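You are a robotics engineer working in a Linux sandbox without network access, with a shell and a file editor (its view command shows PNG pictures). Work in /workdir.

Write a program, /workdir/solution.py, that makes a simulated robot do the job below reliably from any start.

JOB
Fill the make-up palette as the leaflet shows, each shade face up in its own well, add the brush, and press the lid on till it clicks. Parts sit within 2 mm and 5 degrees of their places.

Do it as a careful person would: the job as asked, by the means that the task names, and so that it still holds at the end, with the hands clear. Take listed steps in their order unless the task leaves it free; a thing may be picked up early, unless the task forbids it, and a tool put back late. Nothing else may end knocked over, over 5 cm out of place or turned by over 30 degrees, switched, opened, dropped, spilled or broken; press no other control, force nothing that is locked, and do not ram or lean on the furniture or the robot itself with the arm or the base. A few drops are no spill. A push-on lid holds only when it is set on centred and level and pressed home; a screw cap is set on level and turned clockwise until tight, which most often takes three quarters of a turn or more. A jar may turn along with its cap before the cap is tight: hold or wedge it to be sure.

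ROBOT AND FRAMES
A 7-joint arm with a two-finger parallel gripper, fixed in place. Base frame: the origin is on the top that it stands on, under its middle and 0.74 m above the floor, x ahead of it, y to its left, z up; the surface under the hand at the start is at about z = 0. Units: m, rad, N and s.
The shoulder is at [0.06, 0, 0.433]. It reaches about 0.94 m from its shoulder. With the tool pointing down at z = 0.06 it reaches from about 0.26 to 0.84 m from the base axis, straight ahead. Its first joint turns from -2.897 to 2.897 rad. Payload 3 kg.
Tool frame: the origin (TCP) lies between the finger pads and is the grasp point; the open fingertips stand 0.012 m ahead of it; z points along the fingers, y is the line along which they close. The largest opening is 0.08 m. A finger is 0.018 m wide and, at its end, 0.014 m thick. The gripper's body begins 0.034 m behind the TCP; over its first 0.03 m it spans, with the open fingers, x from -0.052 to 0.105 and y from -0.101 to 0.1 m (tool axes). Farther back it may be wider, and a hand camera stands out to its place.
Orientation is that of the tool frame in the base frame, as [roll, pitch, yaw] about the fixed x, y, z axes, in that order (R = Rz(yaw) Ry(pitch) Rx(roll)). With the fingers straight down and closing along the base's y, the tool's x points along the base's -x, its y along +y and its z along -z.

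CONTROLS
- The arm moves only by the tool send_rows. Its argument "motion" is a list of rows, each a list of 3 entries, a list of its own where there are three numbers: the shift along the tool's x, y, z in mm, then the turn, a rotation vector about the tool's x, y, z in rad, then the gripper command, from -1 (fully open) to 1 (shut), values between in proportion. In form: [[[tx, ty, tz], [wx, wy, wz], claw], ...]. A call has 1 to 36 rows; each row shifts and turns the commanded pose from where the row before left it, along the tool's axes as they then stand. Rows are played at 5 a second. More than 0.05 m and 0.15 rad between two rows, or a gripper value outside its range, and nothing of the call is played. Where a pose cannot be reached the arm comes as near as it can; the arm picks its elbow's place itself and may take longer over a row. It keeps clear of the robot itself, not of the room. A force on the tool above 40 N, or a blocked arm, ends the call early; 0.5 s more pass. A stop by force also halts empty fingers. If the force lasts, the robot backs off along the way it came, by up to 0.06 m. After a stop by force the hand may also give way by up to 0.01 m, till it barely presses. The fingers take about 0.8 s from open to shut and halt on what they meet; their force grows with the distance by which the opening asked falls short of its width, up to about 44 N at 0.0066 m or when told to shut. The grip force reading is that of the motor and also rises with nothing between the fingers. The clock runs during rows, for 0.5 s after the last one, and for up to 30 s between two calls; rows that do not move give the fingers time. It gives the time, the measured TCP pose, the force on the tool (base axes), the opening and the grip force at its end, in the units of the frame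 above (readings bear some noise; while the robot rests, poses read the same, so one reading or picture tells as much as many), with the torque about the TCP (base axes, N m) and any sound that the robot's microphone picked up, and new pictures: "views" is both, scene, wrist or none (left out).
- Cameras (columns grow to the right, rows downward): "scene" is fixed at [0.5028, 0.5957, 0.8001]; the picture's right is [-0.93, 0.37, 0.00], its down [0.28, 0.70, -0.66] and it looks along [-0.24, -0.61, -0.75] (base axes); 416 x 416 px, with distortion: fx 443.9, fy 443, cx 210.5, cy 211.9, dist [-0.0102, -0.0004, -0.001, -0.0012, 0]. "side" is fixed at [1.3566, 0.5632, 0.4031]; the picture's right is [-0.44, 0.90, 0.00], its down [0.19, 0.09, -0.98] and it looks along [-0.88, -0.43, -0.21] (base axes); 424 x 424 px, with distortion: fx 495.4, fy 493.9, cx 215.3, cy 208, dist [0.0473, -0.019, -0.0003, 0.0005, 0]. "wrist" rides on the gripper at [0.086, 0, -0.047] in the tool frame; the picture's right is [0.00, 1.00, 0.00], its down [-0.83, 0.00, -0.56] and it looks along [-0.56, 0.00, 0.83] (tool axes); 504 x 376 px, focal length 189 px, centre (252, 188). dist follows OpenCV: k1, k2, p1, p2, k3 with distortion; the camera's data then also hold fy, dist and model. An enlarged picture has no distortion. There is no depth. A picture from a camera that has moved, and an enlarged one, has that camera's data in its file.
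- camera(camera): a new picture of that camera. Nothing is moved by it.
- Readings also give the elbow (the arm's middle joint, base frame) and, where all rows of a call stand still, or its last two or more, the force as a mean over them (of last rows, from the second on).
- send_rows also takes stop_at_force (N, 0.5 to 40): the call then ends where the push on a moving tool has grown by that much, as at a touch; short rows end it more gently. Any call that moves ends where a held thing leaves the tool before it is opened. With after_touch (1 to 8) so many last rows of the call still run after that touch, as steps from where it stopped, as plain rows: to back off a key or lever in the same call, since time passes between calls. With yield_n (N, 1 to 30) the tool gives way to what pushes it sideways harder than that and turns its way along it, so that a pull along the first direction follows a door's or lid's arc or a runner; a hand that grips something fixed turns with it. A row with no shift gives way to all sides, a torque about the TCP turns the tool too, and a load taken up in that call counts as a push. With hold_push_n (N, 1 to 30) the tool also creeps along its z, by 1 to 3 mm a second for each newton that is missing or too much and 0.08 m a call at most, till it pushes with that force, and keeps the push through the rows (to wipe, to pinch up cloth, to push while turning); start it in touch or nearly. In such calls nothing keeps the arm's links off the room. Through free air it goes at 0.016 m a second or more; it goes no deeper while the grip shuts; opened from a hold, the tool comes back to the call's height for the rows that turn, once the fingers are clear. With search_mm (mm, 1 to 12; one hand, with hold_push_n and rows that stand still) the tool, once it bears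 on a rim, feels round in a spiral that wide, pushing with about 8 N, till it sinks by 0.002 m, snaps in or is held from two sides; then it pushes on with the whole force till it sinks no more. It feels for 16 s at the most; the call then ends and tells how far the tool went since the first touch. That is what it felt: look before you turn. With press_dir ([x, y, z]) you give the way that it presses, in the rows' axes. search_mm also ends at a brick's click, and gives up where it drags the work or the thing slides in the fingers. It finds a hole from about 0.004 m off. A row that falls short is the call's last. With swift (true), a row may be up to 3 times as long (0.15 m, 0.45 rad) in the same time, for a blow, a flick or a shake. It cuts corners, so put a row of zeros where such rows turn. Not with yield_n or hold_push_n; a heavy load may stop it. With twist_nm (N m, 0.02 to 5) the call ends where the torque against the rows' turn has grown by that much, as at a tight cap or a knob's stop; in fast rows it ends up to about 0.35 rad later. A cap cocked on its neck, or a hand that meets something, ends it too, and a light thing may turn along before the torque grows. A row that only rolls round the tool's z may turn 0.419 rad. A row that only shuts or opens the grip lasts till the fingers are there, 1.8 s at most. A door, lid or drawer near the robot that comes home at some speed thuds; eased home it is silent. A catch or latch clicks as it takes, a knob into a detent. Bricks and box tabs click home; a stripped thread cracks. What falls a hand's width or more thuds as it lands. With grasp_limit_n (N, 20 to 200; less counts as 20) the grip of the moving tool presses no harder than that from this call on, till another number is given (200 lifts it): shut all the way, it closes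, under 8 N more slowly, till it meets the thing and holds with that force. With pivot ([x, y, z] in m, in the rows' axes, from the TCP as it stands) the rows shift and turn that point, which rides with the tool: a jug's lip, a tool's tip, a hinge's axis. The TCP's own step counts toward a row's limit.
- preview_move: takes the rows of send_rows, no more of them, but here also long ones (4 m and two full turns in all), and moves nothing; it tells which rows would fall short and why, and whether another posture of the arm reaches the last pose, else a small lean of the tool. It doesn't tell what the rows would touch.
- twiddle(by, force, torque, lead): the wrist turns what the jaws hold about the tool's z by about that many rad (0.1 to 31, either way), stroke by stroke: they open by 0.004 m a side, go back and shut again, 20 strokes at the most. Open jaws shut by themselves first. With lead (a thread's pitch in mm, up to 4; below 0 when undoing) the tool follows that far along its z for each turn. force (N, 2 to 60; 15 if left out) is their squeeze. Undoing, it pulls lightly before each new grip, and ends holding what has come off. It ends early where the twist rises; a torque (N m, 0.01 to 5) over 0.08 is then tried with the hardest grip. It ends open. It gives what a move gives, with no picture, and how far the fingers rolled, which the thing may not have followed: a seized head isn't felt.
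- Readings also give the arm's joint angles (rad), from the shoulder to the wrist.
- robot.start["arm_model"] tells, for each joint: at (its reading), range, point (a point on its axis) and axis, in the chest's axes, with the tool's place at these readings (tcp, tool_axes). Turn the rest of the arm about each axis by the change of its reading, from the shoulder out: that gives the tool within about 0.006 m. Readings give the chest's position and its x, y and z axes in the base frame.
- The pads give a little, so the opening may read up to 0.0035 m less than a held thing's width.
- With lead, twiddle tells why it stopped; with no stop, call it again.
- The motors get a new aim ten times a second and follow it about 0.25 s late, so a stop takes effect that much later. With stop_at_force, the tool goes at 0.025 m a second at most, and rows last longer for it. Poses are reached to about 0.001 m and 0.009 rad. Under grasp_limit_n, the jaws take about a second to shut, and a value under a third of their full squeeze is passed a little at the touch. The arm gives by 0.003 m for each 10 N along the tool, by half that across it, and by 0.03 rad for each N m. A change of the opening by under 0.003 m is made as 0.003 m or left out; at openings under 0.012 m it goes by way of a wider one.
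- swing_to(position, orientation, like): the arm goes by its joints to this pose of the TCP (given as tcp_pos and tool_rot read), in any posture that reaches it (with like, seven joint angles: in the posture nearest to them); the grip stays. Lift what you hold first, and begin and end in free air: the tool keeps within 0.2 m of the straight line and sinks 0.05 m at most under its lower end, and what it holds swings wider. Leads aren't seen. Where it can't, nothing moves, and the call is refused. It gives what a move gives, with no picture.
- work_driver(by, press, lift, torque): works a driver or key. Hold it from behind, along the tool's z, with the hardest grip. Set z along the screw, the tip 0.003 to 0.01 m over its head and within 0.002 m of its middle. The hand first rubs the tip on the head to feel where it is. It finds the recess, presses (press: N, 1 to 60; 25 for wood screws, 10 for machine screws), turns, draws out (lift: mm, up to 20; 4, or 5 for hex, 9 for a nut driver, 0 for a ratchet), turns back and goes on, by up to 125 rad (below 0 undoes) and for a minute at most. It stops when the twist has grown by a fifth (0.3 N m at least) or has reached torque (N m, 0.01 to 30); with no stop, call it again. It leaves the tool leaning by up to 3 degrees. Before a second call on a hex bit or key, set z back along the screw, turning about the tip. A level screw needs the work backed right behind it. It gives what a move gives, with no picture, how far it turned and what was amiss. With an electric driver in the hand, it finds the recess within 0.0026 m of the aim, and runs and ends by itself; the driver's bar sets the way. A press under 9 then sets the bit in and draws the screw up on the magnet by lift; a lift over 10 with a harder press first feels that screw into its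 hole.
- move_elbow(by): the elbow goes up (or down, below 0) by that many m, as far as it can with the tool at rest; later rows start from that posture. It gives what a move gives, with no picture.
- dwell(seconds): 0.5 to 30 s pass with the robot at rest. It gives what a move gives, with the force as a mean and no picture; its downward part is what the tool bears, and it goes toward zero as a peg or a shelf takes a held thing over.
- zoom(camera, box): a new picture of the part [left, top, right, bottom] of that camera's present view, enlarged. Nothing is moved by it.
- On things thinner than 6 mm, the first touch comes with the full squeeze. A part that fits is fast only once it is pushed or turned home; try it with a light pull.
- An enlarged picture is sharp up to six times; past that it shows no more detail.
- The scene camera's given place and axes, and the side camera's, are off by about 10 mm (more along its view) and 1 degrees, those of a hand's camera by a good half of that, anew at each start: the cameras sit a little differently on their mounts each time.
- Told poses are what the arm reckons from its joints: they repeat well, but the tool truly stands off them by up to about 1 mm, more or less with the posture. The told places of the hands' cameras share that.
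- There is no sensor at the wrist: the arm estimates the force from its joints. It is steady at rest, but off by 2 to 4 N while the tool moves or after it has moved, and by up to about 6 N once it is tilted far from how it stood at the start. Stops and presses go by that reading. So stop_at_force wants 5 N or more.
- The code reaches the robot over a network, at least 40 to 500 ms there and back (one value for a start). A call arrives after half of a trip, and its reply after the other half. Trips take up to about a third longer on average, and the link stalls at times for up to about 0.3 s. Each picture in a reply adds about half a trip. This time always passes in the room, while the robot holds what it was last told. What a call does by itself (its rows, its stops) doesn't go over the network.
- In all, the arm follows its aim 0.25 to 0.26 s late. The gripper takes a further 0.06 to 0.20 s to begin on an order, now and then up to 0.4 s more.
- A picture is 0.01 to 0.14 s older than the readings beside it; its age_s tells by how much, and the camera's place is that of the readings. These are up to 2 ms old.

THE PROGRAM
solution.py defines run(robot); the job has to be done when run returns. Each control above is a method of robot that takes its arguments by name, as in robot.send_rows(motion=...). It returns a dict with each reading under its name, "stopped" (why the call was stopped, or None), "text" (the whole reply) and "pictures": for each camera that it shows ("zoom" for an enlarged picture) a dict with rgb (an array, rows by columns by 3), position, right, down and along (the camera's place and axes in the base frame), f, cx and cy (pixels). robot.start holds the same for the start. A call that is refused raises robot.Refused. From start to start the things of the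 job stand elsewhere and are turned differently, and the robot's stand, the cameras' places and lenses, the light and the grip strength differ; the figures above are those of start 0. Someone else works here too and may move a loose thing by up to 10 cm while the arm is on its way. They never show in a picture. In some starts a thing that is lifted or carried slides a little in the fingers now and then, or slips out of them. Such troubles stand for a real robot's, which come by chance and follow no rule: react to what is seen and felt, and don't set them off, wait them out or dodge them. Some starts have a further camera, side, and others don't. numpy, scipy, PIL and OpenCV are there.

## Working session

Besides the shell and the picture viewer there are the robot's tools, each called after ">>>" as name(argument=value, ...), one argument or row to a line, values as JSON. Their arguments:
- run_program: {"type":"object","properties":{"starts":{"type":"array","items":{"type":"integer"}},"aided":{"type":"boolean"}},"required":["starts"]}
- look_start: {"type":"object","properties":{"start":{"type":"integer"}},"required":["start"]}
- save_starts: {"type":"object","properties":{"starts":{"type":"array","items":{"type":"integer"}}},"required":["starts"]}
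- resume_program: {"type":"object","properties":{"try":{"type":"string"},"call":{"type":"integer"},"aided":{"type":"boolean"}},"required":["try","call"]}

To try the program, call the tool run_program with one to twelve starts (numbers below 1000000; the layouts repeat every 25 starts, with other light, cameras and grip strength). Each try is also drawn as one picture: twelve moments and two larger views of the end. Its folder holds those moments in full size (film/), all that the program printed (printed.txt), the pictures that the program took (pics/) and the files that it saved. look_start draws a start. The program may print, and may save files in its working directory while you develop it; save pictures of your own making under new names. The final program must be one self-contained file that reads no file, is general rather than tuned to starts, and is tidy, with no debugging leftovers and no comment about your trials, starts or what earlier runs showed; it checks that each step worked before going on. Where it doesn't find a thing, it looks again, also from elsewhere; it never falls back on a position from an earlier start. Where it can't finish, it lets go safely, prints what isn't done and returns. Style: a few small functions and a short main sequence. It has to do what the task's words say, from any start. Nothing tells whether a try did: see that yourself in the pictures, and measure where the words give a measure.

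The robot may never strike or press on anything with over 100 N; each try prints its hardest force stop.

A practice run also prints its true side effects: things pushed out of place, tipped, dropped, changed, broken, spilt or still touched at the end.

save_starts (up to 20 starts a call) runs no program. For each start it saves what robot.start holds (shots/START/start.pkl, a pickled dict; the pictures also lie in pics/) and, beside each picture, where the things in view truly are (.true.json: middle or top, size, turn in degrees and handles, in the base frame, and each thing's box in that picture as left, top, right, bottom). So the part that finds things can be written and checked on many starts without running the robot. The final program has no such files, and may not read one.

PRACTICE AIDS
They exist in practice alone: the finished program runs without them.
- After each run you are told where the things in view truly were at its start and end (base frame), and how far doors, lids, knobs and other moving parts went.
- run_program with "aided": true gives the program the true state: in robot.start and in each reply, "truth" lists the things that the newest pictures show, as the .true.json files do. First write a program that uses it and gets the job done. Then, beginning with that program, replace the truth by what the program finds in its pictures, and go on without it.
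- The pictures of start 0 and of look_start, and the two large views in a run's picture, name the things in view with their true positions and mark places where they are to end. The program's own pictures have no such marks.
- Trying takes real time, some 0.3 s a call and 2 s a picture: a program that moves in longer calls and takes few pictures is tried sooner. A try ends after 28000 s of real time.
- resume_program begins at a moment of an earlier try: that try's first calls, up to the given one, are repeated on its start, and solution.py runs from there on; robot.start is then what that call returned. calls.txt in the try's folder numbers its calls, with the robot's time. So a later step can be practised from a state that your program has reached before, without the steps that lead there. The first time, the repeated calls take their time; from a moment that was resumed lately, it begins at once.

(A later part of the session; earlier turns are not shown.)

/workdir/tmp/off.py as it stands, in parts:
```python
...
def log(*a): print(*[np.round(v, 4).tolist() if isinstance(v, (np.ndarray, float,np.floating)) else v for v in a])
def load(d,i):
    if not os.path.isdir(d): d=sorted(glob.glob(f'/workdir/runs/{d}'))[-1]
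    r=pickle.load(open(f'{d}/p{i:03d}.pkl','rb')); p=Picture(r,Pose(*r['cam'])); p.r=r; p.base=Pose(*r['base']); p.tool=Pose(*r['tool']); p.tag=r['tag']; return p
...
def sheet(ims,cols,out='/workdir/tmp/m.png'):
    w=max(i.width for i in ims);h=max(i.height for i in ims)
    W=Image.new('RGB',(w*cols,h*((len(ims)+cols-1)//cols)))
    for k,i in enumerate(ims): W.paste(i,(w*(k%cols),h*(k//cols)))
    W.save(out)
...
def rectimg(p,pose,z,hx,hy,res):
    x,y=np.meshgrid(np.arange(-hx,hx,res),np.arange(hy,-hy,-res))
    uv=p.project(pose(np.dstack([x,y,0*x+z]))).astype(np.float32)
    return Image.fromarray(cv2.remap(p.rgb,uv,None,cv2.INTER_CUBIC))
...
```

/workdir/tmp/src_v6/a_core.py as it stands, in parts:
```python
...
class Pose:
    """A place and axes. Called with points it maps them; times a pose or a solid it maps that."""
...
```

>>> run_program(
  starts=[172,162,169,152,174,153,159,158,164,155,161,156],
)

```text
start 172: the program ran to its end; ended at 719 s after 402 calls; force stops 0; side effects: none; picture: runs/032_start172/film.png
truly, at the start (base frame, m): white eyeshadow pan middle [0.25, 0.098, 0.006], turned -164.0 degrees; gold eyeshadow pan middle [0.492, -0.069, 0.024], turned 135.0 degrees; orange eyeshadow pan middle [0.373, 0.221, 0.006], turned 147.0 degrees; pink eyeshadow pan middle [0.578, 0.041, 0.024], turned -158.0 degrees; purple eyeshadow pan middle [0.454, 0.176, 0.024], turned 68.0 degrees; brown eyeshadow pan middle [0.197, 0.001, 0.024], turned 91.0 degrees; teal eyeshadow pan middle [0.3, 0.155, 0.006], turned 76.0 degrees; blue eyeshadow pan middle [0.351, 0.038, 0.024], turned 136.0 degrees; black eyeshadow pan middle [0.585, -0.034, 0.024], turned 45.0 degrees; berry blusher pan middle [0.015, -0.255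, 0.023], turned -137.0 degrees; peach blusher pan middle [0.071, -0.199, 0.023], turned -134.0 degrees; small eyeshadow brush middle [0.293, -0.229, 0.024], turned -129.0 degrees; clear palette lid middle [0.178, -0.475, 0.032], turned 139.0 degrees; palette leaflet middle [0.489, -0.347, 0.133], turned -135.0 degrees; palette work board middle [0.287, -0.146, 0.013], turned -135.0 degrees; empty palette case middle [0.259, -0.117, 0.025], turned -135.0 degrees
truly, at the end (base frame, m): white eyeshadow pan middle [0.35, -0.089, 0.033], turned 83.0 degrees; gold eyeshadow pan middle [0.319, -0.121, 0.033], turned 123.0 degrees; orange eyeshadow pan middle [0.288, -0.151, 0.033], turned 54.0 degrees; pink eyeshadow pan middle [0.319, -0.058, 0.033], turned 155.0 degrees; purple eyeshadow pan middle [0.288, -0.089, 0.033], turned 7.0 degrees; brown eyeshadow pan middle [0.257, -0.12, 0.033], turned -13.0 degrees; teal eyeshadow pan middle [0.289, -0.027, 0.033], turned -41.0 degrees; blue eyeshadow pan middle [0.257, -0.058, 0.033], turned 96.0 degrees; black eyeshadow pan middle [0.226, -0.089, 0.033], turned -12.0 degrees; berry blusher pan middle [0.243, -0.18, 0.032], turned -45.0 degrees; peach blusher pan middle [0.196, -0.134, 0.032], turned -46.0 degrees; small eyeshadow brush middle [0.19, -0.187, 0.033], turned -45.0 degrees; clear palette lid middle [0.259, -0.118, 0.044], turned 45.0 degrees; empty palette case middle [0.259, -0.118, 0.025], turned -135.0 degrees; palette work board middle [0.287, -0.146, 0.013], turned -135.0 degrees; palette leaflet middle [0.489, -0.347, 0.133], turned -135.0 degrees
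blue: it did not go into its place
The palette is filled and its lid has clicked on.

start 162: the program ran to its end; ended at 641 s after 421 calls; force stops 0; side effects: none; picture: runs/032_start162/film.png
truly, at the start (base frame, m): white eyeshadow pan middle [0.179, 0.776, 0.014], turned -169.0 degrees; gold eyeshadow pan middle [0.309, 0.583, 0.024], turned -178.0 degrees; orange eyeshadow pan middle [0.186, 0.697, 0.024], turned -61.0 degrees; pink eyeshadow pan middle [0.302, 0.716, 0.024], turned -173.0 degrees; purple eyeshadow pan middle [0.252, 0.731, 0.024], turned 5.0 degrees; brown eyeshadow pan middle [0.092, 0.659, 0.006], turned 81.0 degrees; teal eyeshadow pan middle [0.176, 0.623, 0.024], turned -1.0 degrees; blue eyeshadow pan middle [0.101, 0.501, 0.006], turned -19.0 degrees; black eyeshadow pan middle [0.432, 0.644, 0.024], turned -39.0 degrees; berry blusher pan middle [0.13, 0.44, 0.021], turned -113.0 degrees; peach blusher pan middle [0.246, 0.026, 0.018], turned 0.0 degrees; small eyeshadow brush middle [0.444, 0.448, 0.024], turned -112.0 degrees; clear palette lid middle [0.396, 0.157, 0.036], turned -90.0 degrees; empty palette case middle [0.266, 0.4, 0.025], turned -90.0 degrees; palette work board middle [0.306, 0.4, 0.013], turned -90.0 degrees; palette leaflet middle [0.591, 0.4, 0.133], turned -90.0 degrees
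truly, at the end (base frame, m): white eyeshadow pan middle [0.31, 0.485, 0.033], turned -7.0 degrees; gold eyeshadow pan middle [0.311, 0.441, 0.033], turned 177.0 degrees; orange eyeshadow pan middle [0.311, 0.397, 0.033], turned -89.0 degrees; pink eyeshadow pan middle [0.266, 0.485, 0.033], turned -161.0 degrees; purple eyeshadow pan middle [0.266, 0.441, 0.033], turned 16.0 degrees; brown eyeshadow pan middle [0.267, 0.397, 0.033], turned 78.0 degrees; teal eyeshadow pan middle [0.222, 0.485, 0.033], turned 5.0 degrees; blue eyeshadow pan middle [0.222, 0.441, 0.033], turned -34.0 degrees; black eyeshadow pan middle [0.223, 0.397, 0.033], turned -24.0 degrees; berry blusher pan middle [0.299, 0.345, 0.032], turned 179.0 degrees; peach blusher pan middle [0.233, 0.345, 0.032], turned 180.0 degrees; small eyeshadow brush middle [0.267, 0.303, 0.033], turned 0.0 degrees; clear palette lid middle [0.267, 0.4, 0.044], turned -90.0 degrees; empty palette case middle [0.267, 0.4, 0.025], turned -90.0 degrees; palette work board middle [0.306, 0.4, 0.013], turned -90.0 degrees; palette leaflet middle [0.591, 0.4, 0.133], turned -90.0 degrees
peach: there was no way to its place
The palette is filled and its lid has clicked on.

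start 169: the program ran to its end; ended at 781 s after 468 calls; force stops 0; side effects: none; picture: runs/032_start169/film.png
truly, at the start (base frame, m): white eyeshadow pan middle [0.271, 0.422, 0.024], turned 174.0 degrees; gold eyeshadow pan middle [0.449, 0.303, 0.024], turned -1.0 degrees; orange eyeshadow pan middle [0.102, 0.23, 0.006], turned 155.0 degrees; pink eyeshadow pan middle [0.387, 0.418, 0.024], turned 64.0 degrees; purple eyeshadow pan middle [0.237, 0.351, 0.024], turned 20.0 degrees; brown eyeshadow pan middle [0.209, 0.504, 0.005], turned -173.0 degrees; teal eyeshadow pan middle [0.096, 0.394, 0.006], turned 58.0 degrees; blue eyeshadow pan middle [0.165, 0.331, 0.024], turned -116.0 degrees; black eyeshadow pan middle [0.376, 0.351, 0.024], turned 10.0 degrees; berry blusher pan middle [0.191, -0.17, 0.023], turned -92.0 degrees; peach blusher pan middle [0.191, -0.09, 0.023], turned -89.0 degrees; small eyeshadow brush middle [0.294, 0.308, 0.024], turned -82.0 degrees; clear palette lid middle [0.396, -0.143, 0.036], turned -90.0 degrees; palette leaflet middle [0.595, 0.104, 0.133], turned -90.0 degrees; palette work board middle [0.306, 0.1, 0.013], turned -90.0 degrees; empty palette case middle [0.266, 0.1, 0.025], turned -90.0 degrees
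truly, at the end (base frame, m): white eyeshadow pan middle [0.31, 0.184, 0.033], turned 145.0 degrees; gold eyeshadow pan middle [0.311, 0.14, 0.033], turned 36.0 degrees; orange eyeshadow pan middle [0.311, 0.096, 0.033], turned 132.0 degrees; pink eyeshadow pan middle [0.267, 0.184, 0.033], turned 22.0 degrees; purple eyeshadow pan middle [0.266, 0.14, 0.033], turned -39.0 degrees; brown eyeshadow pan middle [0.267, 0.096, 0.033], turned 28.0 degrees; teal eyeshadow pan middle [0.223, 0.184, 0.033], turned 93.0 degrees; blue eyeshadow pan middle [0.223, 0.14, 0.033], turned 148.0 degrees; black eyeshadow pan middle [0.222, 0.096, 0.033], turned -62.0 degrees; berry blusher pan middle [0.299, 0.044, 0.032], turned 90.0 degrees; peach blusher pan middle [0.233, 0.044, 0.032], turned -91.0 degrees; small eyeshadow brush middle [0.267, 0.002, 0.033], turned 0.0 degrees; clear palette lid middle [0.266, 0.099, 0.044], turned -90.0 degrees; empty palette case middle [0.266, 0.099, 0.025], turned -90.0 degrees; palette work board middle [0.306, 0.1, 0.013], turned -90.0 degrees; palette leaflet middle [0.595, 0.104, 0.133], turned -90.0 degrees
pink: it did not go into its place
pink: it did not go into its place
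lid: it was no longer where it had been seen
The palette is filled and its lid has clicked on.

start 152: the program ran to its end; ended at 653 s after 386 calls; force stops 0; side effects: none; picture: runs/032_start152/film.png
truly, at the start (base frame, m): white eyeshadow pan middle [0.212, 0.372, 0.024], turned -78.0 degrees; gold eyeshadow pan middle [0.384, 0.407, 0.024], turned 127.0 degrees; orange eyeshadow pan middle [0.114, 0.31, 0.006], turned 12.0 degrees; pink eyeshadow pan middle [0.334, 0.465, 0.024], turned 37.0 degrees; purple eyeshadow pan middle [0.089, 0.436, 0.006], turned 90.0 degrees; brown eyeshadow pan middle [0.206, 0.576, 0.014], turned 174.0 degrees; teal eyeshadow pan middle [0.126, 0.536, 0.015], turned -142.0 degrees; blue eyeshadow pan middle [0.271, 0.362, 0.024], turned 55.0 degrees; black eyeshadow pan middle [0.337, 0.574, 0.015], turned -132.0 degrees; berry blusher pan middle [0.271, -0.157, 0.023], turned -66.0 degrees; peach blusher pan middle [0.191, 0.01, 0.023], turned -89.0 degrees; small eyeshadow brush middle [0.451, 0.308, 0.024], turned 106.0 degrees; clear palette lid middle [0.396, -0.043, 0.036], turned -90.0 degrees; palette leaflet middle [0.591, 0.2, 0.133], turned -90.0 degrees; palette work board middle [0.306, 0.2, 0.013], turned -90.0 degrees; empty palette case middle [0.266, 0.2, 0.025], turned -90.0 degrees
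truly, at the end (base frame, m): white eyeshadow pan middle [0.31, 0.286, 0.033], turned -102.0 degrees; gold eyeshadow pan middle [0.31, 0.242, 0.033], turned 120.0 degrees; orange eyeshadow pan middle [0.31, 0.197, 0.033], turned -116.0 degrees; pink eyeshadow pan middle [0.267, 0.286, 0.033], turned 58.0 degrees; purple eyeshadow pan middle [0.266, 0.242, 0.033], turned 88.0 degrees; brown eyeshadow pan middle [0.266, 0.198, 0.033], turned -158.0 degrees; teal eyeshadow pan middle [0.222, 0.286, 0.033], turned -175.0 degrees; blue eyeshadow pan middle [0.222, 0.242, 0.033], turned 163.0 degrees; black eyeshadow pan middle [0.222, 0.198, 0.033], turned -56.0 degrees; berry blusher pan middle [0.299, 0.146, 0.032], turned 0.0 degrees; peach blusher pan middle [0.233, 0.145, 0.032], turned -90.0 degrees; small eyeshadow brush middle [0.266, 0.104, 0.033], turned 0.0 degrees; clear palette lid middle [0.266, 0.201, 0.044], turned -90.0 degrees; empty palette case middle [0.266, 0.201, 0.025], turned -90.0 degrees; palette work board middle [0.306, 0.2, 0.013], turned -90.0 degrees; palette leaflet middle [0.591, 0.2, 0.133], turned -90.0 degrees
peach: it was no longer where it had been seen
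The palette is filled and its lid has clicked on.

start 174: the program ran to its end; ended at 616 s after 396 calls; force stops 0; side effects: none; picture: runs/032_start174/film.png
truly, at the start (base frame, m): white eyeshadow pan middle [0.195, 0.779, 0.015], turned -1.0 degrees; gold eyeshadow pan middle [0.382, 0.323, 0.024], turned 35.0 degrees; orange eyeshadow pan middle [0.254, 0.731, 0.024], turned 125.0 degrees; pink eyeshadow pan middle [0.456, 0.631, 0.024], turned -65.0 degrees; purple eyeshadow pan middle [0.234, 0.568, 0.024], turned -118.0 degrees; brown eyeshadow pan middle [0.254, 0.636, 0.024], turned -171.0 degrees; teal eyeshadow pan middle [0.09, 0.539, 0.006], turned -47.0 degrees; blue eyeshadow pan middle [0.097, 0.651, 0.006], turned -131.0 degrees; black eyeshadow pan middle [0.341, 0.724, 0.024], turned -159.0 degrees; berry blusher pan middle [0.191, 0.13, 0.023], turned -92.0 degrees; peach blusher pan middle [0.097, 0.445, 0.005], turned 86.0 degrees; small eyeshadow brush middle [0.4, 0.55, 0.024], turned 51.0 degrees; clear palette lid middle [0.447, 0.073, 0.032], turned 173.0 degrees; empty palette case middle [0.266, 0.4, 0.025], turned -90.0 degrees; palette work board middle [0.306, 0.4, 0.013], turned -90.0 degrees
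truly, at the end (base frame, m): white eyeshadow pan middle [0.309, 0.486, 0.033], turned 133.0 degrees; gold eyeshadow pan middle [0.31, 0.441, 0.033], turned 38.0 degrees; orange eyeshadow pan middle [0.31, 0.398, 0.033], turned 101.0 degrees; pink eyeshadow pan middle [0.266, 0.486, 0.033], turned 34.0 degrees; purple eyeshadow pan middle [0.266, 0.442, 0.033], turned -105.0 degrees; brown eyeshadow pan middle [0.266, 0.398, 0.033], turned -161.0 degrees; teal eyeshadow pan middle [0.222, 0.486, 0.033], turned -48.0 degrees; blue eyeshadow pan middle [0.222, 0.441, 0.033], turned -136.0 degrees; black eyeshadow pan middle [0.222, 0.397, 0.033], turned -100.0 degrees; berry blusher pan middle [0.299, 0.346, 0.032], turned -180.0 degrees; peach blusher pan middle [0.233, 0.346, 0.032], turned 0.0 degrees; small eyeshadow brush middle [0.266, 0.304, 0.033], turned 0.0 degrees; clear palette lid middle [0.266, 0.401, 0.044], turned 90.0 degrees; empty palette case middle [0.266, 0.401, 0.025], turned -90.0 degrees; palette work board middle [0.306, 0.4, 0.013], turned -90.0 degrees; palette leaflet middle [0.591, 0.4, 0.133], turned -90.0 degrees
The palette is filled and its lid has clicked on.

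start 153: the program ran to its end; ended at 597 s after 387 calls; force stops 0; side effects: none; picture: runs/032_start153/film.png
truly, at the start (base frame, m): white eyeshadow pan middle [0.35, 0.104, 0.024], turned 141.0 degrees; gold eyeshadow pan middle [0.506, -0.114, 0.024], turned -66.0 degrees; orange eyeshadow pan middle [0.228, 0.102, 0.006], turned -166.0 degrees; pink eyeshadow pan middle [0.61, 0.079, 0.024], turned -46.0 degrees; purple eyeshadow pan middle [0.488, 0.234, 0.024], turned -159.0 degrees; brown eyeshadow pan middle [0.546, 0.17, 0.024], turned 21.0 degrees; teal eyeshadow pan middle [0.351, 0.192, 0.006], turned 112.0 degrees; blue eyeshadow pan middle [0.428, 0.212, 0.024], turned -128.0 degrees; black eyeshadow pan middle [0.579, -0.041, 0.024], turned -89.0 degrees; berry blusher pan middle [0.05, -0.22, 0.023], turned -137.0 degrees; peach blusher pan middle [0.107, -0.163, 0.023], turned -134.0 degrees; small eyeshadow brush middle [0.433, 0.043, 0.024], turned 41.0 degrees; clear palette lid middle [0.214, -0.346, 0.036], turned -135.0 degrees; empty palette case middle [0.294, -0.082, 0.025], turned -135.0 degrees; palette work board middle [0.322, -0.11, 0.013], turned -135.0 degrees; palette leaflet middle [0.53, -0.309, 0.133], turned -136.0 degrees
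truly, at the end (base frame, m): white eyeshadow pan middle [0.385, -0.053, 0.033], turned 108.0 degrees; gold eyeshadow pan middle [0.355, -0.084, 0.033], turned -48.0 degrees; orange eyeshadow pan middle [0.324, -0.115, 0.033], turned 31.0 degrees; pink eyeshadow pan middle [0.355, -0.022, 0.033], turned -98.0 degrees; purple eyeshadow pan middle [0.323, -0.053, 0.033], turned 134.0 degrees; brown eyeshadow pan middle [0.293, -0.084, 0.033], turned -37.0 degrees; teal eyeshadow pan middle [0.324, 0.009, 0.033], turned 70.0 degrees; blue eyeshadow pan middle [0.292, -0.023, 0.033], turned 149.0 degrees; black eyeshadow pan middle [0.262, -0.054, 0.033], turned -170.0 degrees; berry blusher pan middle [0.279, -0.145, 0.032], turned -45.0 degrees; peach blusher pan middle [0.233, -0.098, 0.032], turned -136.0 degrees; small eyeshadow brush middle [0.228, -0.151, 0.033], turned -45.0 degrees; clear palette lid middle [0.295, -0.082, 0.044], turned -135.0 degrees; empty palette case middle [0.295, -0.082, 0.025], turned -135.0 degrees; palette work board middle [0.322, -0.11, 0.013], turned -135.0 degrees; palette leaflet middle [0.53, -0.309, 0.133], turned -136.0 degrees
pink: the arm was stopped on its way (stopped in row 3: the held thing left the tool; the commanded pose is now the measured one)
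The palette is filled and its lid has clicked on.

start 159: the program ran to its end; ended at 852 s after 506 calls; force stops 0; side effects: none; picture: runs/032_start159/film.png
truly, at the start (base frame, m): white eyeshadow pan middle [0.288, 0.146, 0.005], turned 74.0 degrees; gold eyeshadow pan middle [0.46, -0.038, 0.024], turned 144.0 degrees; orange eyeshadow pan middle [0.445, 0.088, 0.024], turned 3.0 degrees; pink eyeshadow pan middle [0.57, -0.025, 0.024], turned -58.0 degrees; purple eyeshadow pan middle [0.243, 0.091, 0.005], turned 126.0 degrees; brown eyeshadow pan middle [0.407, 0.246, 0.006], turned 116.0 degrees; teal eyeshadow pan middle [0.4, 0.123, 0.024], turned -149.0 degrees; blue eyeshadow pan middle [0.487, 0.131, 0.024], turned -87.0 degrees; black eyeshadow pan middle [0.586, 0.122, 0.024], turned -24.0 degrees; berry blusher pan middle [0.05, -0.22, 0.023], turned -137.0 degrees; peach blusher pan middle [0.107, -0.163, 0.023], turned -134.0 degrees; small eyeshadow brush middle [0.512, -0.106, 0.024], turned 9.0 degrees; clear palette lid middle [0.172, -0.368, 0.036], turned 32.0 degrees; purple pyjama shorts middle [0.69, 0.351, 0.034], its own corners (two of the hem, then the upper outer ends) [[0.665, 0.39, 0.001], [0.58, 0.293, 0.001], [0.654, 0.219, 0.006], [0.777, 0.306, 0.002]], the middle of its top edge [0.651, 0.283, 0.001], 18% lying open; empty palette case middle [0.294, -0.082, 0.025], turned -135.0 degrees
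truly, at the end (base frame, m): white eyeshadow pan middle [0.386, -0.052, 0.033], turned -121.0 degrees; gold eyeshadow pan middle [0.354, -0.083, 0.033], turned 127.0 degrees; orange eyeshadow pan middle [0.323, -0.115, 0.033], turned -32.0 degrees; pink eyeshadow pan middle [0.355, -0.022, 0.033], turned -99.0 degrees; purple eyeshadow pan middle [0.323, -0.052, 0.033], turned -173.0 degrees; brown eyeshadow pan middle [0.292, -0.084, 0.033], turned 80.0 degrees; teal eyeshadow pan middle [0.324, 0.01, 0.033], turned -131.0 degrees; blue eyeshadow pan middle [0.293, -0.021, 0.033], turned -153.0 degrees; black eyeshadow pan middle [0.261, -0.052, 0.033], turned -96.0 degrees; berry blusher pan middle [0.279, -0.143, 0.032], turned -45.0 degrees; peach blusher pan middle [0.232, -0.097, 0.032], turned -45.0 degrees; small eyeshadow brush middle [0.227, -0.151, 0.033], turned -45.0 degrees; clear palette lid middle [0.294, -0.082, 0.044], turned 45.0 degrees; empty palette case middle [0.294, -0.082, 0.025], turned -135.0 degrees; palette work board middle [0.322, -0.11, 0.013], turned -135.0 degrees; palette leaflet middle [0.524, -0.312, 0.133], turned -135.0 degrees
peach: the fingers did not close on it as they should
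The palette is filled and its lid has clicked on.

start 158: the program ran to its end; ended at 630 s after 402 calls; force stops 0; side effects: none; picture: runs/032_start158/film.png
truly, at the start (base frame, m): white eyeshadow pan middle [0.488, 0.334, 0.006], turned -91.0 degrees; gold eyeshadow pan middle [0.561, 0.05, 0.024], turned 167.0 degrees; orange eyeshadow pan middle [0.46, 0.144, 0.024], turned 42.0 degrees; pink eyeshadow pan middle [0.652, 0.021, 0.024], turned 45.0 degrees; purple eyeshadow pan middle [0.552, 0.268, 0.024], turned 9.0 degrees; brown eyeshadow pan middle [0.442, 0.292, 0.006], turned -3.0 degrees; teal eyeshadow pan middle [0.316, 0.122, 0.024], turned -104.0 degrees; blue eyeshadow pan middle [0.338, 0.177, 0.006], turned 175.0 degrees; black eyeshadow pan middle [0.562, 0.152, 0.024], turned 8.0 degrees; berry blusher pan middle [0.12, -0.255, 0.023], turned -41.0 degrees; peach blusher pan middle [0.178, -0.093, 0.023], turned -134.0 degrees; small eyeshadow brush middle [0.542, -0.063, 0.024], turned -65.0 degrees; clear palette lid middle [0.285, -0.275, 0.036], turned -135.0 degrees; palette leaflet middle [0.595, -0.241, 0.133], turned -135.0 degrees; palette work board middle [0.393, -0.039, 0.013], turned -135.0 degrees; empty palette case middle [0.365, -0.011, 0.025], turned -135.0 degrees
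truly, at the end (base frame, m): white eyeshadow pan middle [0.455, 0.018, 0.033], turned -158.0 degrees; gold eyeshadow pan middle [0.424, -0.013, 0.033], turned 156.0 degrees; orange eyeshadow pan middle [0.393, -0.045, 0.033], turned 16.0 degrees; pink eyeshadow pan middle [0.424, 0.049, 0.033], turned 34.0 degrees; purple eyeshadow pan middle [0.393, 0.018, 0.033], turned 16.0 degrees; brown eyeshadow pan middle [0.362, -0.014, 0.033], turned -107.0 degrees; teal eyeshadow pan middle [0.394, 0.08, 0.033], turned -92.0 degrees; blue eyeshadow pan middle [0.363, 0.049, 0.033], turned 138.0 degrees; black eyeshadow pan middle [0.331, 0.017, 0.033], turned 31.0 degrees; berry blusher pan middle [0.348, -0.073, 0.032], turned 45.0 degrees; peach blusher pan middle [0.301, -0.027, 0.032], turned 135.0 degrees; small eyeshadow brush middle [0.296, -0.079, 0.033], turned -45.0 degrees; clear palette lid middle [0.364, -0.011, 0.044], turned -135.0 degrees; empty palette case middle [0.364, -0.011, 0.025], turned -135.0 degrees; palette work board middle [0.393, -0.039, 0.013], turned -135.0 degrees; palette leaflet middle [0.595, -0.241, 0.133], turned -135.0 degrees
peach: there was no way to its place
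peach: the arm was stopped on its way (stopped in row 14: the held thing left the tool; the commanded pose is now the measured one)
peach: it did not go into its place
The palette is filled and its lid has clicked on.

start 164: the program ran to its end; ended at 653 s after 435 calls; force stops 0; side effects: none; picture: runs/032_start164/film.png
truly, at the start (base frame, m): white eyeshadow pan middle [0.391, -0.107, 0.005], turned 99.0 degrees; gold eyeshadow pan middle [0.473, -0.423, 0.024], turned -17.0 degrees; orange eyeshadow pan middle [0.449, -0.107, 0.006], turned -35.0 degrees; pink eyeshadow pan middle [0.54, -0.318, 0.024], turned 64.0 degrees; purple eyeshadow pan middle [0.609, -0.149, 0.024], turned -7.0 degrees; brown eyeshadow pan middle [0.526, -0.117, 0.006], turned -178.0 degrees; teal eyeshadow pan middle [0.515, -0.184, 0.024], turned -49.0 degrees; blue eyeshadow pan middle [0.497, -0.252, 0.024], turned -107.0 degrees; black eyeshadow pan middle [0.558, -0.371, 0.024], turned -62.0 degrees; berry blusher pan middle [0.03, -0.191, 0.023], turned 178.0 degrees; peach blusher pan middle [0.11, -0.191, 0.023], turned -179.0 degrees; small eyeshadow brush middle [0.352, -0.422, 0.024], turned -119.0 degrees; clear palette lid middle [0.057, -0.396, 0.036], turned 180.0 degrees; palette leaflet middle [0.3, -0.591, 0.133], turned 180.0 degrees; empty palette case middle [0.3, -0.266, 0.025], turned 180.0 degrees; palette work board middle [0.3, -0.306, 0.013], turned 180.0 degrees
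truly, at the end (base frame, m): white eyeshadow pan middle [0.385, -0.31, 0.033], turned 13.0 degrees; gold eyeshadow pan middle [0.341, -0.31, 0.033], turned -13.0 degrees; orange eyeshadow pan middle [0.297, -0.31, 0.033], turned -108.0 degrees; pink eyeshadow pan middle [0.386, -0.266, 0.033], turned 93.0 degrees; purple eyeshadow pan middle [0.341, -0.266, 0.033], turned -1.0 degrees; brown eyeshadow pan middle [0.298, -0.266, 0.033], turned 59.0 degrees; teal eyeshadow pan middle [0.386, -0.223, 0.033], turned -37.0 degrees; blue eyeshadow pan middle [0.341, -0.222, 0.033], turned -81.0 degrees; black eyeshadow pan middle [0.297, -0.222, 0.033], turned -31.0 degrees; berry blusher pan middle [0.246, -0.299, 0.032], turned -90.0 degrees; peach blusher pan middle [0.246, -0.233, 0.032], turned -90.0 degrees; small eyeshadow brush middle [0.204, -0.266, 0.033], turned -90.0 degrees; clear palette lid middle [0.301, -0.266, 0.044], turned -180.0 degrees; empty palette case middle [0.301, -0.266, 0.025], turned 180.0 degrees; palette work board middle [0.3, -0.306, 0.013], turned 180.0 degrees; palette leaflet middle [0.3, -0.591, 0.133], turned 180.0 degrees
peach: it slipped out of the fingers
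The palette is filled and its lid has clicked on.

start 155: the program ran to its end; ended at 755 s after 459 calls; force stops 0; side effects: none; picture: runs/032_start155/film.png
truly, at the start (base frame, m): white eyeshadow pan middle [0.435, -0.12, 0.015], turned -180.0 degrees; gold eyeshadow pan middle [0.584, -0.411, 0.024], turned -97.0 degrees; orange eyeshadow pan middle [0.763, -0.267, 0.024], turned -39.0 degrees; pink eyeshadow pan middle [0.785, -0.35, 0.006], turned -32.0 degrees; purple eyeshadow pan middle [0.694, -0.168, 0.024], turned -177.0 degrees; brown eyeshadow pan middle [0.587, -0.101, 0.006], turned 67.0 degrees; teal eyeshadow pan middle [0.786, -0.161, 0.006], turned -17.0 degrees; blue eyeshadow pan middle [0.522, -0.114, 0.006], turned 14.0 degrees; black eyeshadow pan middle [0.671, -0.318, 0.024], turned -32.0 degrees; berry blusher pan middle [0.13, -0.191, 0.023], turned 178.0 degrees; peach blusher pan middle [0.026, -0.257, 0.018], turned 90.0 degrees; small eyeshadow brush middle [0.522, -0.421, 0.024], turned -77.0 degrees; clear palette lid middle [0.157, -0.396, 0.036], turned -180.0 degrees; empty palette case middle [0.4, -0.266, 0.025], turned -180.0 degrees; palette work board middle [0.4, -0.306, 0.013], turned -180.0 degrees
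truly, at the end (base frame, m): white eyeshadow pan middle [0.485, -0.311, 0.033], turned 41.0 degrees; gold eyeshadow pan middle [0.441, -0.311, 0.033], turned -94.0 degrees; orange eyeshadow pan middle [0.397, -0.31, 0.033], turned -68.0 degrees; pink eyeshadow pan middle [0.485, -0.267, 0.033], turned 10.0 degrees; purple eyeshadow pan middle [0.441, -0.267, 0.033], turned -169.0 degrees; brown eyeshadow pan middle [0.397, -0.266, 0.033], turned 51.0 degrees; teal eyeshadow pan middle [0.485, -0.223, 0.033], turned 12.0 degrees; blue eyeshadow pan middle [0.441, -0.222, 0.033], turned -28.0 degrees; black eyeshadow pan middle [0.398, -0.222, 0.033], turned -6.0 degrees; berry blusher pan middle [0.345, -0.299, 0.032], turned -90.0 degrees; peach blusher pan middle [0.345, -0.233, 0.032], turned -90.0 degrees; small eyeshadow brush middle [0.303, -0.266, 0.033], turned -90.0 degrees; clear palette lid middle [0.4, -0.266, 0.044], turned 180.0 degrees; empty palette case middle [0.4, -0.266, 0.025], turned 180.0 degrees; palette work board middle [0.4, -0.306, 0.013], turned 180.0 degrees; palette leaflet middle [0.391, -0.596, 0.133], turned -180.0 degrees
peach: it did not go into its place
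peach: it did not go into its place
peach: the arm was stopped on its way (stopped in row 5: the held thing left the tool; the commanded pose is now the measured one)
lid: it was no longer where it had been seen
The palette is filled and its lid has clicked on.

start 161: the program ran to its end; ended at 652 s after 424 calls; force stops 0; side effects: none; picture: runs/032_start161/film.png
truly, at the start (base frame, m): white eyeshadow pan middle [0.25, 0.776, 0.014], turned -59.0 degrees; gold eyeshadow pan middle [0.369, 0.581, 0.024], turned 149.0 degrees; orange eyeshadow pan middle [0.138, 0.491, 0.024], turned -86.0 degrees; pink eyeshadow pan middle [0.447, 0.662, 0.024], turned 4.0 degrees; purple eyeshadow pan middle [0.099, 0.742, 0.005], turned 0.0 degrees; brown eyeshadow pan middle [0.086, 0.534, 0.006], turned 40.0 degrees; teal eyeshadow pan middle [0.14, 0.573, 0.024], turned -105.0 degrees; blue eyeshadow pan middle [0.226, 0.64, 0.024], turned 95.0 degrees; black eyeshadow pan middle [0.385, 0.689, 0.024], turned -117.0 degrees; berry blusher pan middle [0.269, 0.052, 0.023], turned -161.0 degrees; peach blusher pan middle [0.191, 0.21, 0.023], turned -89.0 degrees; small eyeshadow brush middle [0.424, 0.477, 0.024], turned 159.0 degrees; clear palette lid middle [0.396, 0.157, 0.036], turned -90.0 degrees; palette leaflet middle [0.597, 0.497, 0.133], turned -91.0 degrees; palette work board middle [0.306, 0.4, 0.013], turned -90.0 degrees; empty palette case middle [0.266, 0.4, 0.025], turned -90.0 degrees
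truly, at the end (base frame, m): white eyeshadow pan middle [0.311, 0.486, 0.033], turned -44.0 degrees; gold eyeshadow pan middle [0.311, 0.441, 0.033], turned 153.0 degrees; orange eyeshadow pan middle [0.311, 0.397, 0.033], turned -111.0 degrees; pink eyeshadow pan middle [0.267, 0.485, 0.033], turned 8.0 degrees; purple eyeshadow pan middle [0.267, 0.442, 0.033], turned 54.0 degrees; brown eyeshadow pan middle [0.267, 0.398, 0.033], turned 40.0 degrees; teal eyeshadow pan middle [0.223, 0.485, 0.033], turned -106.0 degrees; blue eyeshadow pan middle [0.223, 0.442, 0.033], turned 105.0 degrees; black eyeshadow pan middle [0.223, 0.398, 0.033], turned -95.0 degrees; berry blusher pan middle [0.3, 0.346, 0.032], turned -90.0 degrees; peach blusher pan middle [0.234, 0.346, 0.032], turned -180.0 degrees; small eyeshadow brush middle [0.267, 0.304, 0.033], turned 0.0 degrees; clear palette lid middle [0.267, 0.401, 0.044], turned -90.0 degrees; empty palette case middle [0.267, 0.401, 0.025], turned -90.0 degrees; palette work board middle [0.306, 0.4, 0.013], turned -90.0 degrees; palette leaflet middle [0.597, 0.497, 0.133], turned -91.0 degrees
The palette is filled and its lid has clicked on.

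start 156: the program ran to its end; ended at 757 s after 420 calls; force stops 0; side effects: none; picture: runs/032_start156/film.png
truly, at the start (base frame, m): white eyeshadow pan middle [0.347, 0.22, 0.006], turned 131.0 degrees; gold eyeshadow pan middle [0.447, -0.046, 0.024], turned 53.0 degrees; orange eyeshadow pan middle [0.231, 0.033, 0.024], turned 6.0 degrees; pink eyeshadow pan middle [0.508, -0.01, 0.024], turned 76.0 degrees; purple eyeshadow pan middle [0.27, 0.116, 0.006], turned -78.0 degrees; brown eyeshadow pan middle [0.372, 0.067, 0.024], turned -172.0 degrees; teal eyeshadow pan middle [0.435, 0.209, 0.024], turned 30.0 degrees; blue eyeshadow pan middle [0.32, 0.159, 0.006], turned -38.0 degrees; black eyeshadow pan middle [0.6, -0.01, 0.024], turned -86.0 degrees; berry blusher pan middle [0.015, -0.255, 0.023], turned -137.0 degrees; peach blusher pan middle [0.071, -0.199, 0.023], turned -134.0 degrees; small eyeshadow brush middle [0.448, -0.206, 0.024], turned 33.0 degrees; clear palette lid middle [0.179, -0.381, 0.036], turned -135.0 degrees; palette leaflet middle [0.47, -0.375, 0.133], turned -135.0 degrees; palette work board middle [0.287, -0.146, 0.013], turned -135.0 degrees; empty palette case middle [0.259, -0.117, 0.025], turned -135.0 degrees
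truly, at the end (base frame, m): white eyeshadow pan middle [0.35, -0.087, 0.033], turned 71.0 degrees; gold eyeshadow pan middle [0.319, -0.118, 0.033], turned 34.0 degrees; orange eyeshadow pan middle [0.288, -0.15, 0.033], turned -11.0 degrees; pink eyeshadow pan middle [0.319, -0.056, 0.033], turned 33.0 degrees; purple eyeshadow pan middle [0.288, -0.087, 0.033], turned -140.0 degrees; brown eyeshadow pan middle [0.256, -0.12, 0.033], turned 109.0 degrees; teal eyeshadow pan middle [0.287, -0.025, 0.033], turned -55.0 degrees; blue eyeshadow pan middle [0.256, -0.057, 0.033], turned -158.0 degrees; black eyeshadow pan middle [0.225, -0.087, 0.033], turned -144.0 degrees; berry blusher pan middle [0.244, -0.179, 0.032], turned -44.0 degrees; peach blusher pan middle [0.196, -0.132, 0.032], turned -45.0 degrees; small eyeshadow brush middle [0.191, -0.186, 0.033], turned -45.0 degrees; clear palette lid middle [0.259, -0.117, 0.044], turned -135.0 degrees; empty palette case middle [0.259, -0.117, 0.025], turned -135.0 degrees; palette work board middle [0.287, -0.146, 0.013], turned -135.0 degrees; palette leaflet middle [0.47, -0.375, 0.133], turned -135.0 degrees
purple: the fingers did not close on it as they should
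brush: the fingers did not close on it as they should
The palette is filled and its lid has clicked on.
```

```bash
cd /workdir && for r in 162 158 155 164; do echo "## $r"; awk '/^== peach/{f=1} /^== brush/{f=0} f' runs/032_start$r/log.txt | grep -v "  q \[\|shade\|visit\|spot\|seated\|2nd\|inspect\|untwist\|->" | cut -c1-140; done | head -170
```

```text
## 162
== peach None call 328
  plan peach cost 2.9963 slant 15.0 hold [8.6933, 0.0, 14.3294] lean 52.3993 open 0.076 free 2.9706
  [pic 87] peach t 508.0 cpu 71.1
   pregrasp [-0.7645, 0.0717, -0.0] [-0.0004, -0.0, 0.0005] 0.7339
   at grip [-0.144, -0.4207, -0.9067] [0.0022, -0.0015, -0.0048] [-1.4, 1.6, -4.2]
   shut 0.0454 26.5 0.046 [-1.3, 1.5, -4.0] [-0.1624, -0.4207, -0.7665]
  [pic 88] peach t 525.8 cpu 71.2
   wells [0.3683, -0.2126, 0.4917] [0.0, -0.0, 0.0022] 0.7994
      slipped? 0.3404 [0.42, 0.48, 0.37]
   in hand [-3.4451, 0.5677, 0.8362] [-0.4037, 9.0535, -0.1082] 0.479
      hold [7.3737, 0.5655, 12.6613] slide 1.3698
  [pic 89] peach t 527.5 cpu 71.4
   wells [0.3368, -0.5598, 0.3617] [0.0, -0.0, 0.0017] 0.7321
      slipped? 0.427 [0.8, 0.95, 0.41]
   in hand [-4.077, 0.505, -2.6426] [-0.3081, -16.6703, 0.0897] 0.9517
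      hold [4.401, 1.0776, 9.2067] slide 3.9649
TROUBLE peach there was no way to its place
== peach peach call 343
  [pic 90] peach t 527.5 cpu 71.6
   in hand [-1.1285, 0.0149, 0.7279] [0.7108, 0.0695, 0.2953] 0.9816
      hold [4.3531, 1.0913, 9.2036] slide 0.0868
   down [-1.1162, 0.3722, 0.4864] 12.5489 [-1.9, 0.2, 0.1]
   opened 0.0583 [-1.9, 0.5, -1.5]
  [pic 91] peach t 539.4 cpu 71.8
  [pic 92] peach t 543.6 cpu 72.2
FOUND peach [-0.2446, -0.0156, 0.0233] 0.0 30.1073
== peach None call 356
  plan peach cost 0.4117 slant 0.0 hold [0.0, 0.0, 11.0] lean 0.0 open 0.06 free 4.3
  [pic 93] peach t 551.1 cpu 74.8
   pregrasp [0.0192, 0.0154, -0.0] [-0.0, -0.0, -0.0008] 0.8606
   at grip [0.1139, -0.5245, -0.5013] [0.0016, 0.004, -0.0027] [-1.2, -0.7, -2.0]
   shut 0.0451 25.8 0.046 [-1.4, -0.4, -2.1] [-0.1183, -0.315, -0.2009]
  [pic 94] peach t 562.4 cpu 74.9
   wells [0.3129, -0.0339, 0.0752] [0.0, -0.0, 0.0034] 0.7519
   in hand [0.7158, 0.4362, -0.0215] [0.0356, -0.0979, 0.0] 0.8892
      hold [0.0051, 0.3808, 11.1181] slide 0.4972
   in [-0.3697, 0.0621, -0.1187] [-1.0, 0.9, -1.7] depth 3.0991
  [pic 95] peach t 567.4 cpu 75.0
   in hand [0.705, 0.5559, -0.9028] [-0.3867, 0.1438, -0.0006] 0.8787
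      hold [-0.0243, 0.8733, 10.7372] slide 0.5653
   opened 0.0518 [-0.9, 0.9, -1.3]
  [pic 96] peach t 571.1 cpu 75.0
   confirm 0.8327
## 158
== peach None call 307
  plan peach cost 1.8485 slant 30.0 hold [-3.7942, 0.0, 15.5] lean 27.2263 open 0.06 free 1.934
  [pic 81] peach t 488.4 cpu 60.9
   pregrasp [0.0483, -0.2668, 0.0] [0.0, -0.0001, -0.0025] 0.5238
   at grip [-0.3772, 0.3446, 0.2346] [-0.0023, -0.0022, 0.0041] [0.4, -0.5, 0.1]
   shut 0.0452 24.9 0.046 [0.6, -0.2, 0.0] [-0.1865, 0.2762, 0.1403]
  [pic 82] peach t 499.9 cpu 61.0
   wells [0.9524, -0.5113, 0.4361] [-0.0, -0.0, -0.004] 0.7781
      slipped? 0.3449 [0.97, 0.95, 0.95]
   in hand [-0.0271, 0.0261, 2.9627] [-0.1198, 6.4582, 0.0692] 0.9679
      hold [-3.6414, 0.0107, 18.2567] slide 2.0054
TROUBLE peach there was no way to its place
== peach peach call 318
  [pic 83] peach t 499.9 cpu 61.1
   in hand [-0.1124, -0.0174, -0.1537] [0.1848, -0.0874, -0.1363] 0.9318
      hold [-3.7189, -0.0033, 18.1177] slide 0.1646
      ! stopped in row 14: the held thing left the tool; the commanded pose is now the measured one None []
TROUBLE peach the arm was stopped on its way (stopped in row 14: the held thing left the tool; the commanded pose is now the measured one)
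   opened 0.0304 [-0.5, 0.2, 0.4]
  [pic 84] peach t 511.5 cpu 61.3
  [pic 85] peach t 514.4 cpu 61.9
  [pic 86] peach t 519.8 cpu 62.3
FOUND peach [-0.2108, -0.0198, 0.0233] 0.0 -43.44
== peach None call 332
  plan peach cost 0.6224 slant 0.0 hold [0.0, 0.0, 11.0] lean 0.0 open 0.06 free 4.3
  [pic 87] peach t 531.2 cpu 66.8
   pregrasp [-0.058, -0.6843, -0.0] [0.0, -0.0, 0.001] 0.7779
   at grip [-0.058, 0.3321, -0.198] [0.0056, 0.002, 0.0034] [0.9, 0.9, 0.1]
   shut 0.0452 25.0 0.046 [1.4, 1.1, 1.0] [0.3467, 0.1418, -0.103]
  [pic 88] peach t 543.0 cpu 67.0
   wells [0.9018, -0.1947, 0.507] [-0.0, 0.0, -0.0047] 0.8344
   in hand [0.3377, -0.1309, -0.6223] [0.1834, -0.0961, 0.0] 0.893
      hold [0.3612, -0.092, 10.6395] slide 0.2709
      ! stopped in row 4: the force on the tool changed by as much as was asked; the commanded pose now lies on the row's line, as far along
   in [-0.5041, -0.1002, 2.3] [-0.9, 0.9, -0.4] depth 2.9391
  [pic 89] peach t 547.6 cpu 67.0
   in hand [1.1405, 0.4413, -0.6924] [0.2914, 0.0643, 0.0007] 0.8992
      hold [0.4972, 0.3238, 10.6851] slide 0.4364
TROUBLE peach it did not go into its place
== peach peach call 348
  [pic 90] peach t 551.3 cpu 67.1
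   wells [0.9121, -0.2892, 0.6646] [-0.0, 0.0, -0.005] 0.8421
   in hand [-0.0403, -0.5613, 0.08] [-0.1807, -0.1453, -0.0013] 0.8121
      hold [0.4884, -0.172, 10.7388] slide 0.4874
   in [0.3448, 0.0698, -0.0695] [0.5, 1.0, 1.3] depth 2.6685
  [pic 91] peach t 556.1 cpu 67.1
   in hand [-0.323, 0.7723, -0.0358] [-0.1883, -0.3208, -0.0022] 0.8182
      hold [0.41, 0.524, 10.5321] slide 0.687
   opened 0.0512 [0.0, 1.0, 1.4]
  [pic 92] peach t 560.1 cpu 67.2
   confirm 0.9305
## 155
== peach None call 315
  plan peach cost 0.5695 slant 0.0 hold [0.0, 0.0, 11.0] lean 38.7664 open 0.06 free 4.3
  [pic 82] peach t 540.8 cpu 64.6
   pregrasp [0.1644, 0.3607, -0.0] [0.0008, 0.0, -0.001] 0.752
   at grip [-0.1159, 0.1723, 0.9354] [-0.0008, -0.0004, 0.0019] [-1.2, 0.2, 1.9]
   shut 0.0452 24.8 0.046 [-1.2, 0.2, 2.0] [-0.0057, 0.27, 0.6382]
  [pic 83] peach t 557.6 cpu 64.7
   wells [-0.2762, 0.5053, 0.0365] [-0.0, 0.0, -0.0057] 0.7769
      slipped? 0.3041 [0.88, 0.92, 0.91]
   in hand [4.206, 0.526, 0.9605] [0.2846, -0.5203, 0.0] 0.9227
      hold [2.4181, 0.5913, 13.83] slide 2.8323
  [pic 84] peach t 559.4 cpu 64.9
   wells [-0.2225, 0.8629, -0.0203] [-0.0, 0.0, -0.0058] 0.7617
   in hand [-2.2552, -0.8299, 0.2087] [-0.2243, -1.6643, -0.0103] 0.9248
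      hold [1.6187, -0.2727, 12.9551] slide 1.3098
      ! stopped in row 4: the force on the tool changed by as much as was asked; the commanded pose now lies on the row's line, as far along
   in [-0.711, 0.5808, 4.5956] [-0.4, 1.3, 0.6] depth 4.0799
  [pic 85] peach t 564.2 cpu 65.0
   in hand [-1.4917, 0.1779, 1.0859] [-0.1357, -3.8863, -0.0093] 0.9469
      hold [1.5576, -0.1763, 12.9801] slide 0.1514
TROUBLE peach it did not go into its place
== peach peach call 334
  [pic 86] peach t 568.3 cpu 65.0
   wells [-0.2728, 0.6057, -0.2671] [-0.0, 0.0, -0.0064] 0.7709
   in hand [-1.7219, 0.4237, 1.5926] [-0.117, 0.1144, -0.0126] 0.9539
      hold [1.5252, 0.1352, 13.2935] slide 0.398
      ! stopped in row 5: the force on the tool changed by as much as was asked; the commanded pose now lies on the row's line, as far along
   in [0.1443, 0.6051, 5.4447] [-0.2, 0.1, 1.9] depth 4.1085
  [pic 87] peach t 573.5 cpu 65.1
   in hand [-1.7809, 0.1033, 0.9321] [0.3976, -2.9553, 0.0515] 0.8716
      hold [1.3242, 0.169, 13.0997] slide 0.2984
TROUBLE peach it did not go into its place
  [pic 88] peach t 576.1 cpu 65.1
   in hand [-1.7608, -0.5004, 1.1896] [-0.4572, 0.0316, -0.0716] 0.9358
      hold [1.1257, -0.3405, 13.1416] slide 0.523
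   down [-0.8696, -0.4387, 1.2041] 1.1486 [0.8, 0.5, 3.8]
   opened 0.0581 [0.6, 0.6, 0.5]
  [pic 89] peach t 588.7 cpu 65.3
  [pic 90] peach t 593.8 cpu 65.8
FOUND peach [-0.2831, -0.0733, 0.0233] 0.0 29.9617
== peach None call 355
  plan peach cost 0.4096 slant 0.0 hold [0.0, 0.0, 11.0] lean 0.0 open 0.06 free 4.3
  [pic 91] peach t 601.4 cpu 67.9
   pregrasp [-0.4852, -0.3829, 0.0] [0.0, 0.0, -0.0001] 0.874
   at grip [0.1347, 0.0703, 0.7997] [-0.0004, 0.002, -0.0001] [0.5, 1.5, 2.0]
   shut 0.0449 24.6 0.046 [0.5, 1.4, 4.4] [0.3084, 0.1698, 0.8993]
      ! stopped in row 5: the held thing left the tool; the commanded pose is now the measured one None []
TROUBLE peach the arm was stopped on its way (stopped in row 5: the held thing left the tool; the commanded pose is now the measured one)
   opened 0.0306 [0.3, 0.1, 0.9]
  [pic 92] peach t 618.5 cpu 68.2
  [pic 93] peach t 621.8 cpu 68.8
  [pic 94] peach t 626.9 cpu 69.3
FOUND peach [-0.188, -0.0407, 0.0233] 0.0 111.4976
== peach None call 376
  plan peach cost 0.4093 slant 0.0 hold [0.0, 0.0, 11.0] lean 0.0 open 0.06 free 4.3
  [pic 95] peach t 635.4 cpu 71.8
   pregrasp [-0.6296, -0.0528, -0.0] [-0.0, -0.0, 0.0013] 0.8796
   at grip [0.1253, 0.1452, 0.4002] [0.0016, 0.0, -0.0007] [0.3, 0.6, 1.8]
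   shut 0.0452 25.1 0.046 [0.2, 0.6, 2.0] [-0.0244, -0.0206, 0.2]
  [pic 96] peach t 646.7 cpu 71.9
   wells [-0.1881, 0.7093, 0.0999] [-0.0, 0.0, -0.0054] 0.7539
   in hand [0.3074, -0.2317, -0.3301] [0.1868, -0.1896, 0.0] 0.8513
      hold [-0.0467, -0.1744, 11.122] slide 0.2037
   in [0.1224, 0.3944, -0.1] [-0.5, 0.3, 1.8] depth 3.4226
  [pic 97] peach t 652.0 cpu 72.0
   in hand [1.0957, -0.0573, -0.8144] [-0.4305, 0.2103, -0.0007] 0.9009
      hold [-0.0242, -0.1837, 11.0797] slide 0.0833
   opened 0.0513 [-0.6, 0.5, 1.8]
  [pic 98] peach t 656.0 cpu 72.0
   confirm 0.9043
## 164
== peach None call 339
  plan peach cost 0.9006 slant 25.0 hold [-7.0, 0.0, 12.0] lean 25.0 open 0.06 free 4.4548
```

```bash
cd /workdir && cat > tmp/t7.py <<'EOF'
exec(open('/workdir/tmp/off.py').read())
import re
ims=[]
for d in sorted(glob.glob('/workdir/runs/'+sys.argv[1]+'*')):
    i=[int(m[1]) for m in re.finditer(r'\[pic (\d+)\] check',open(d+'/log.txt').read())][0]
    p=load(d,i); im=rectimg(p,Pose(np.zeros(3)),0.0376,0.125,0.08,0.0005); ImageDraw.Draw(im).text((2,2),d[-12:],fill='yellow'); ims.append(im)
sheet(ims,3)
EOF
python3 tmp/t7.py 032
```

```text
(no output)
```

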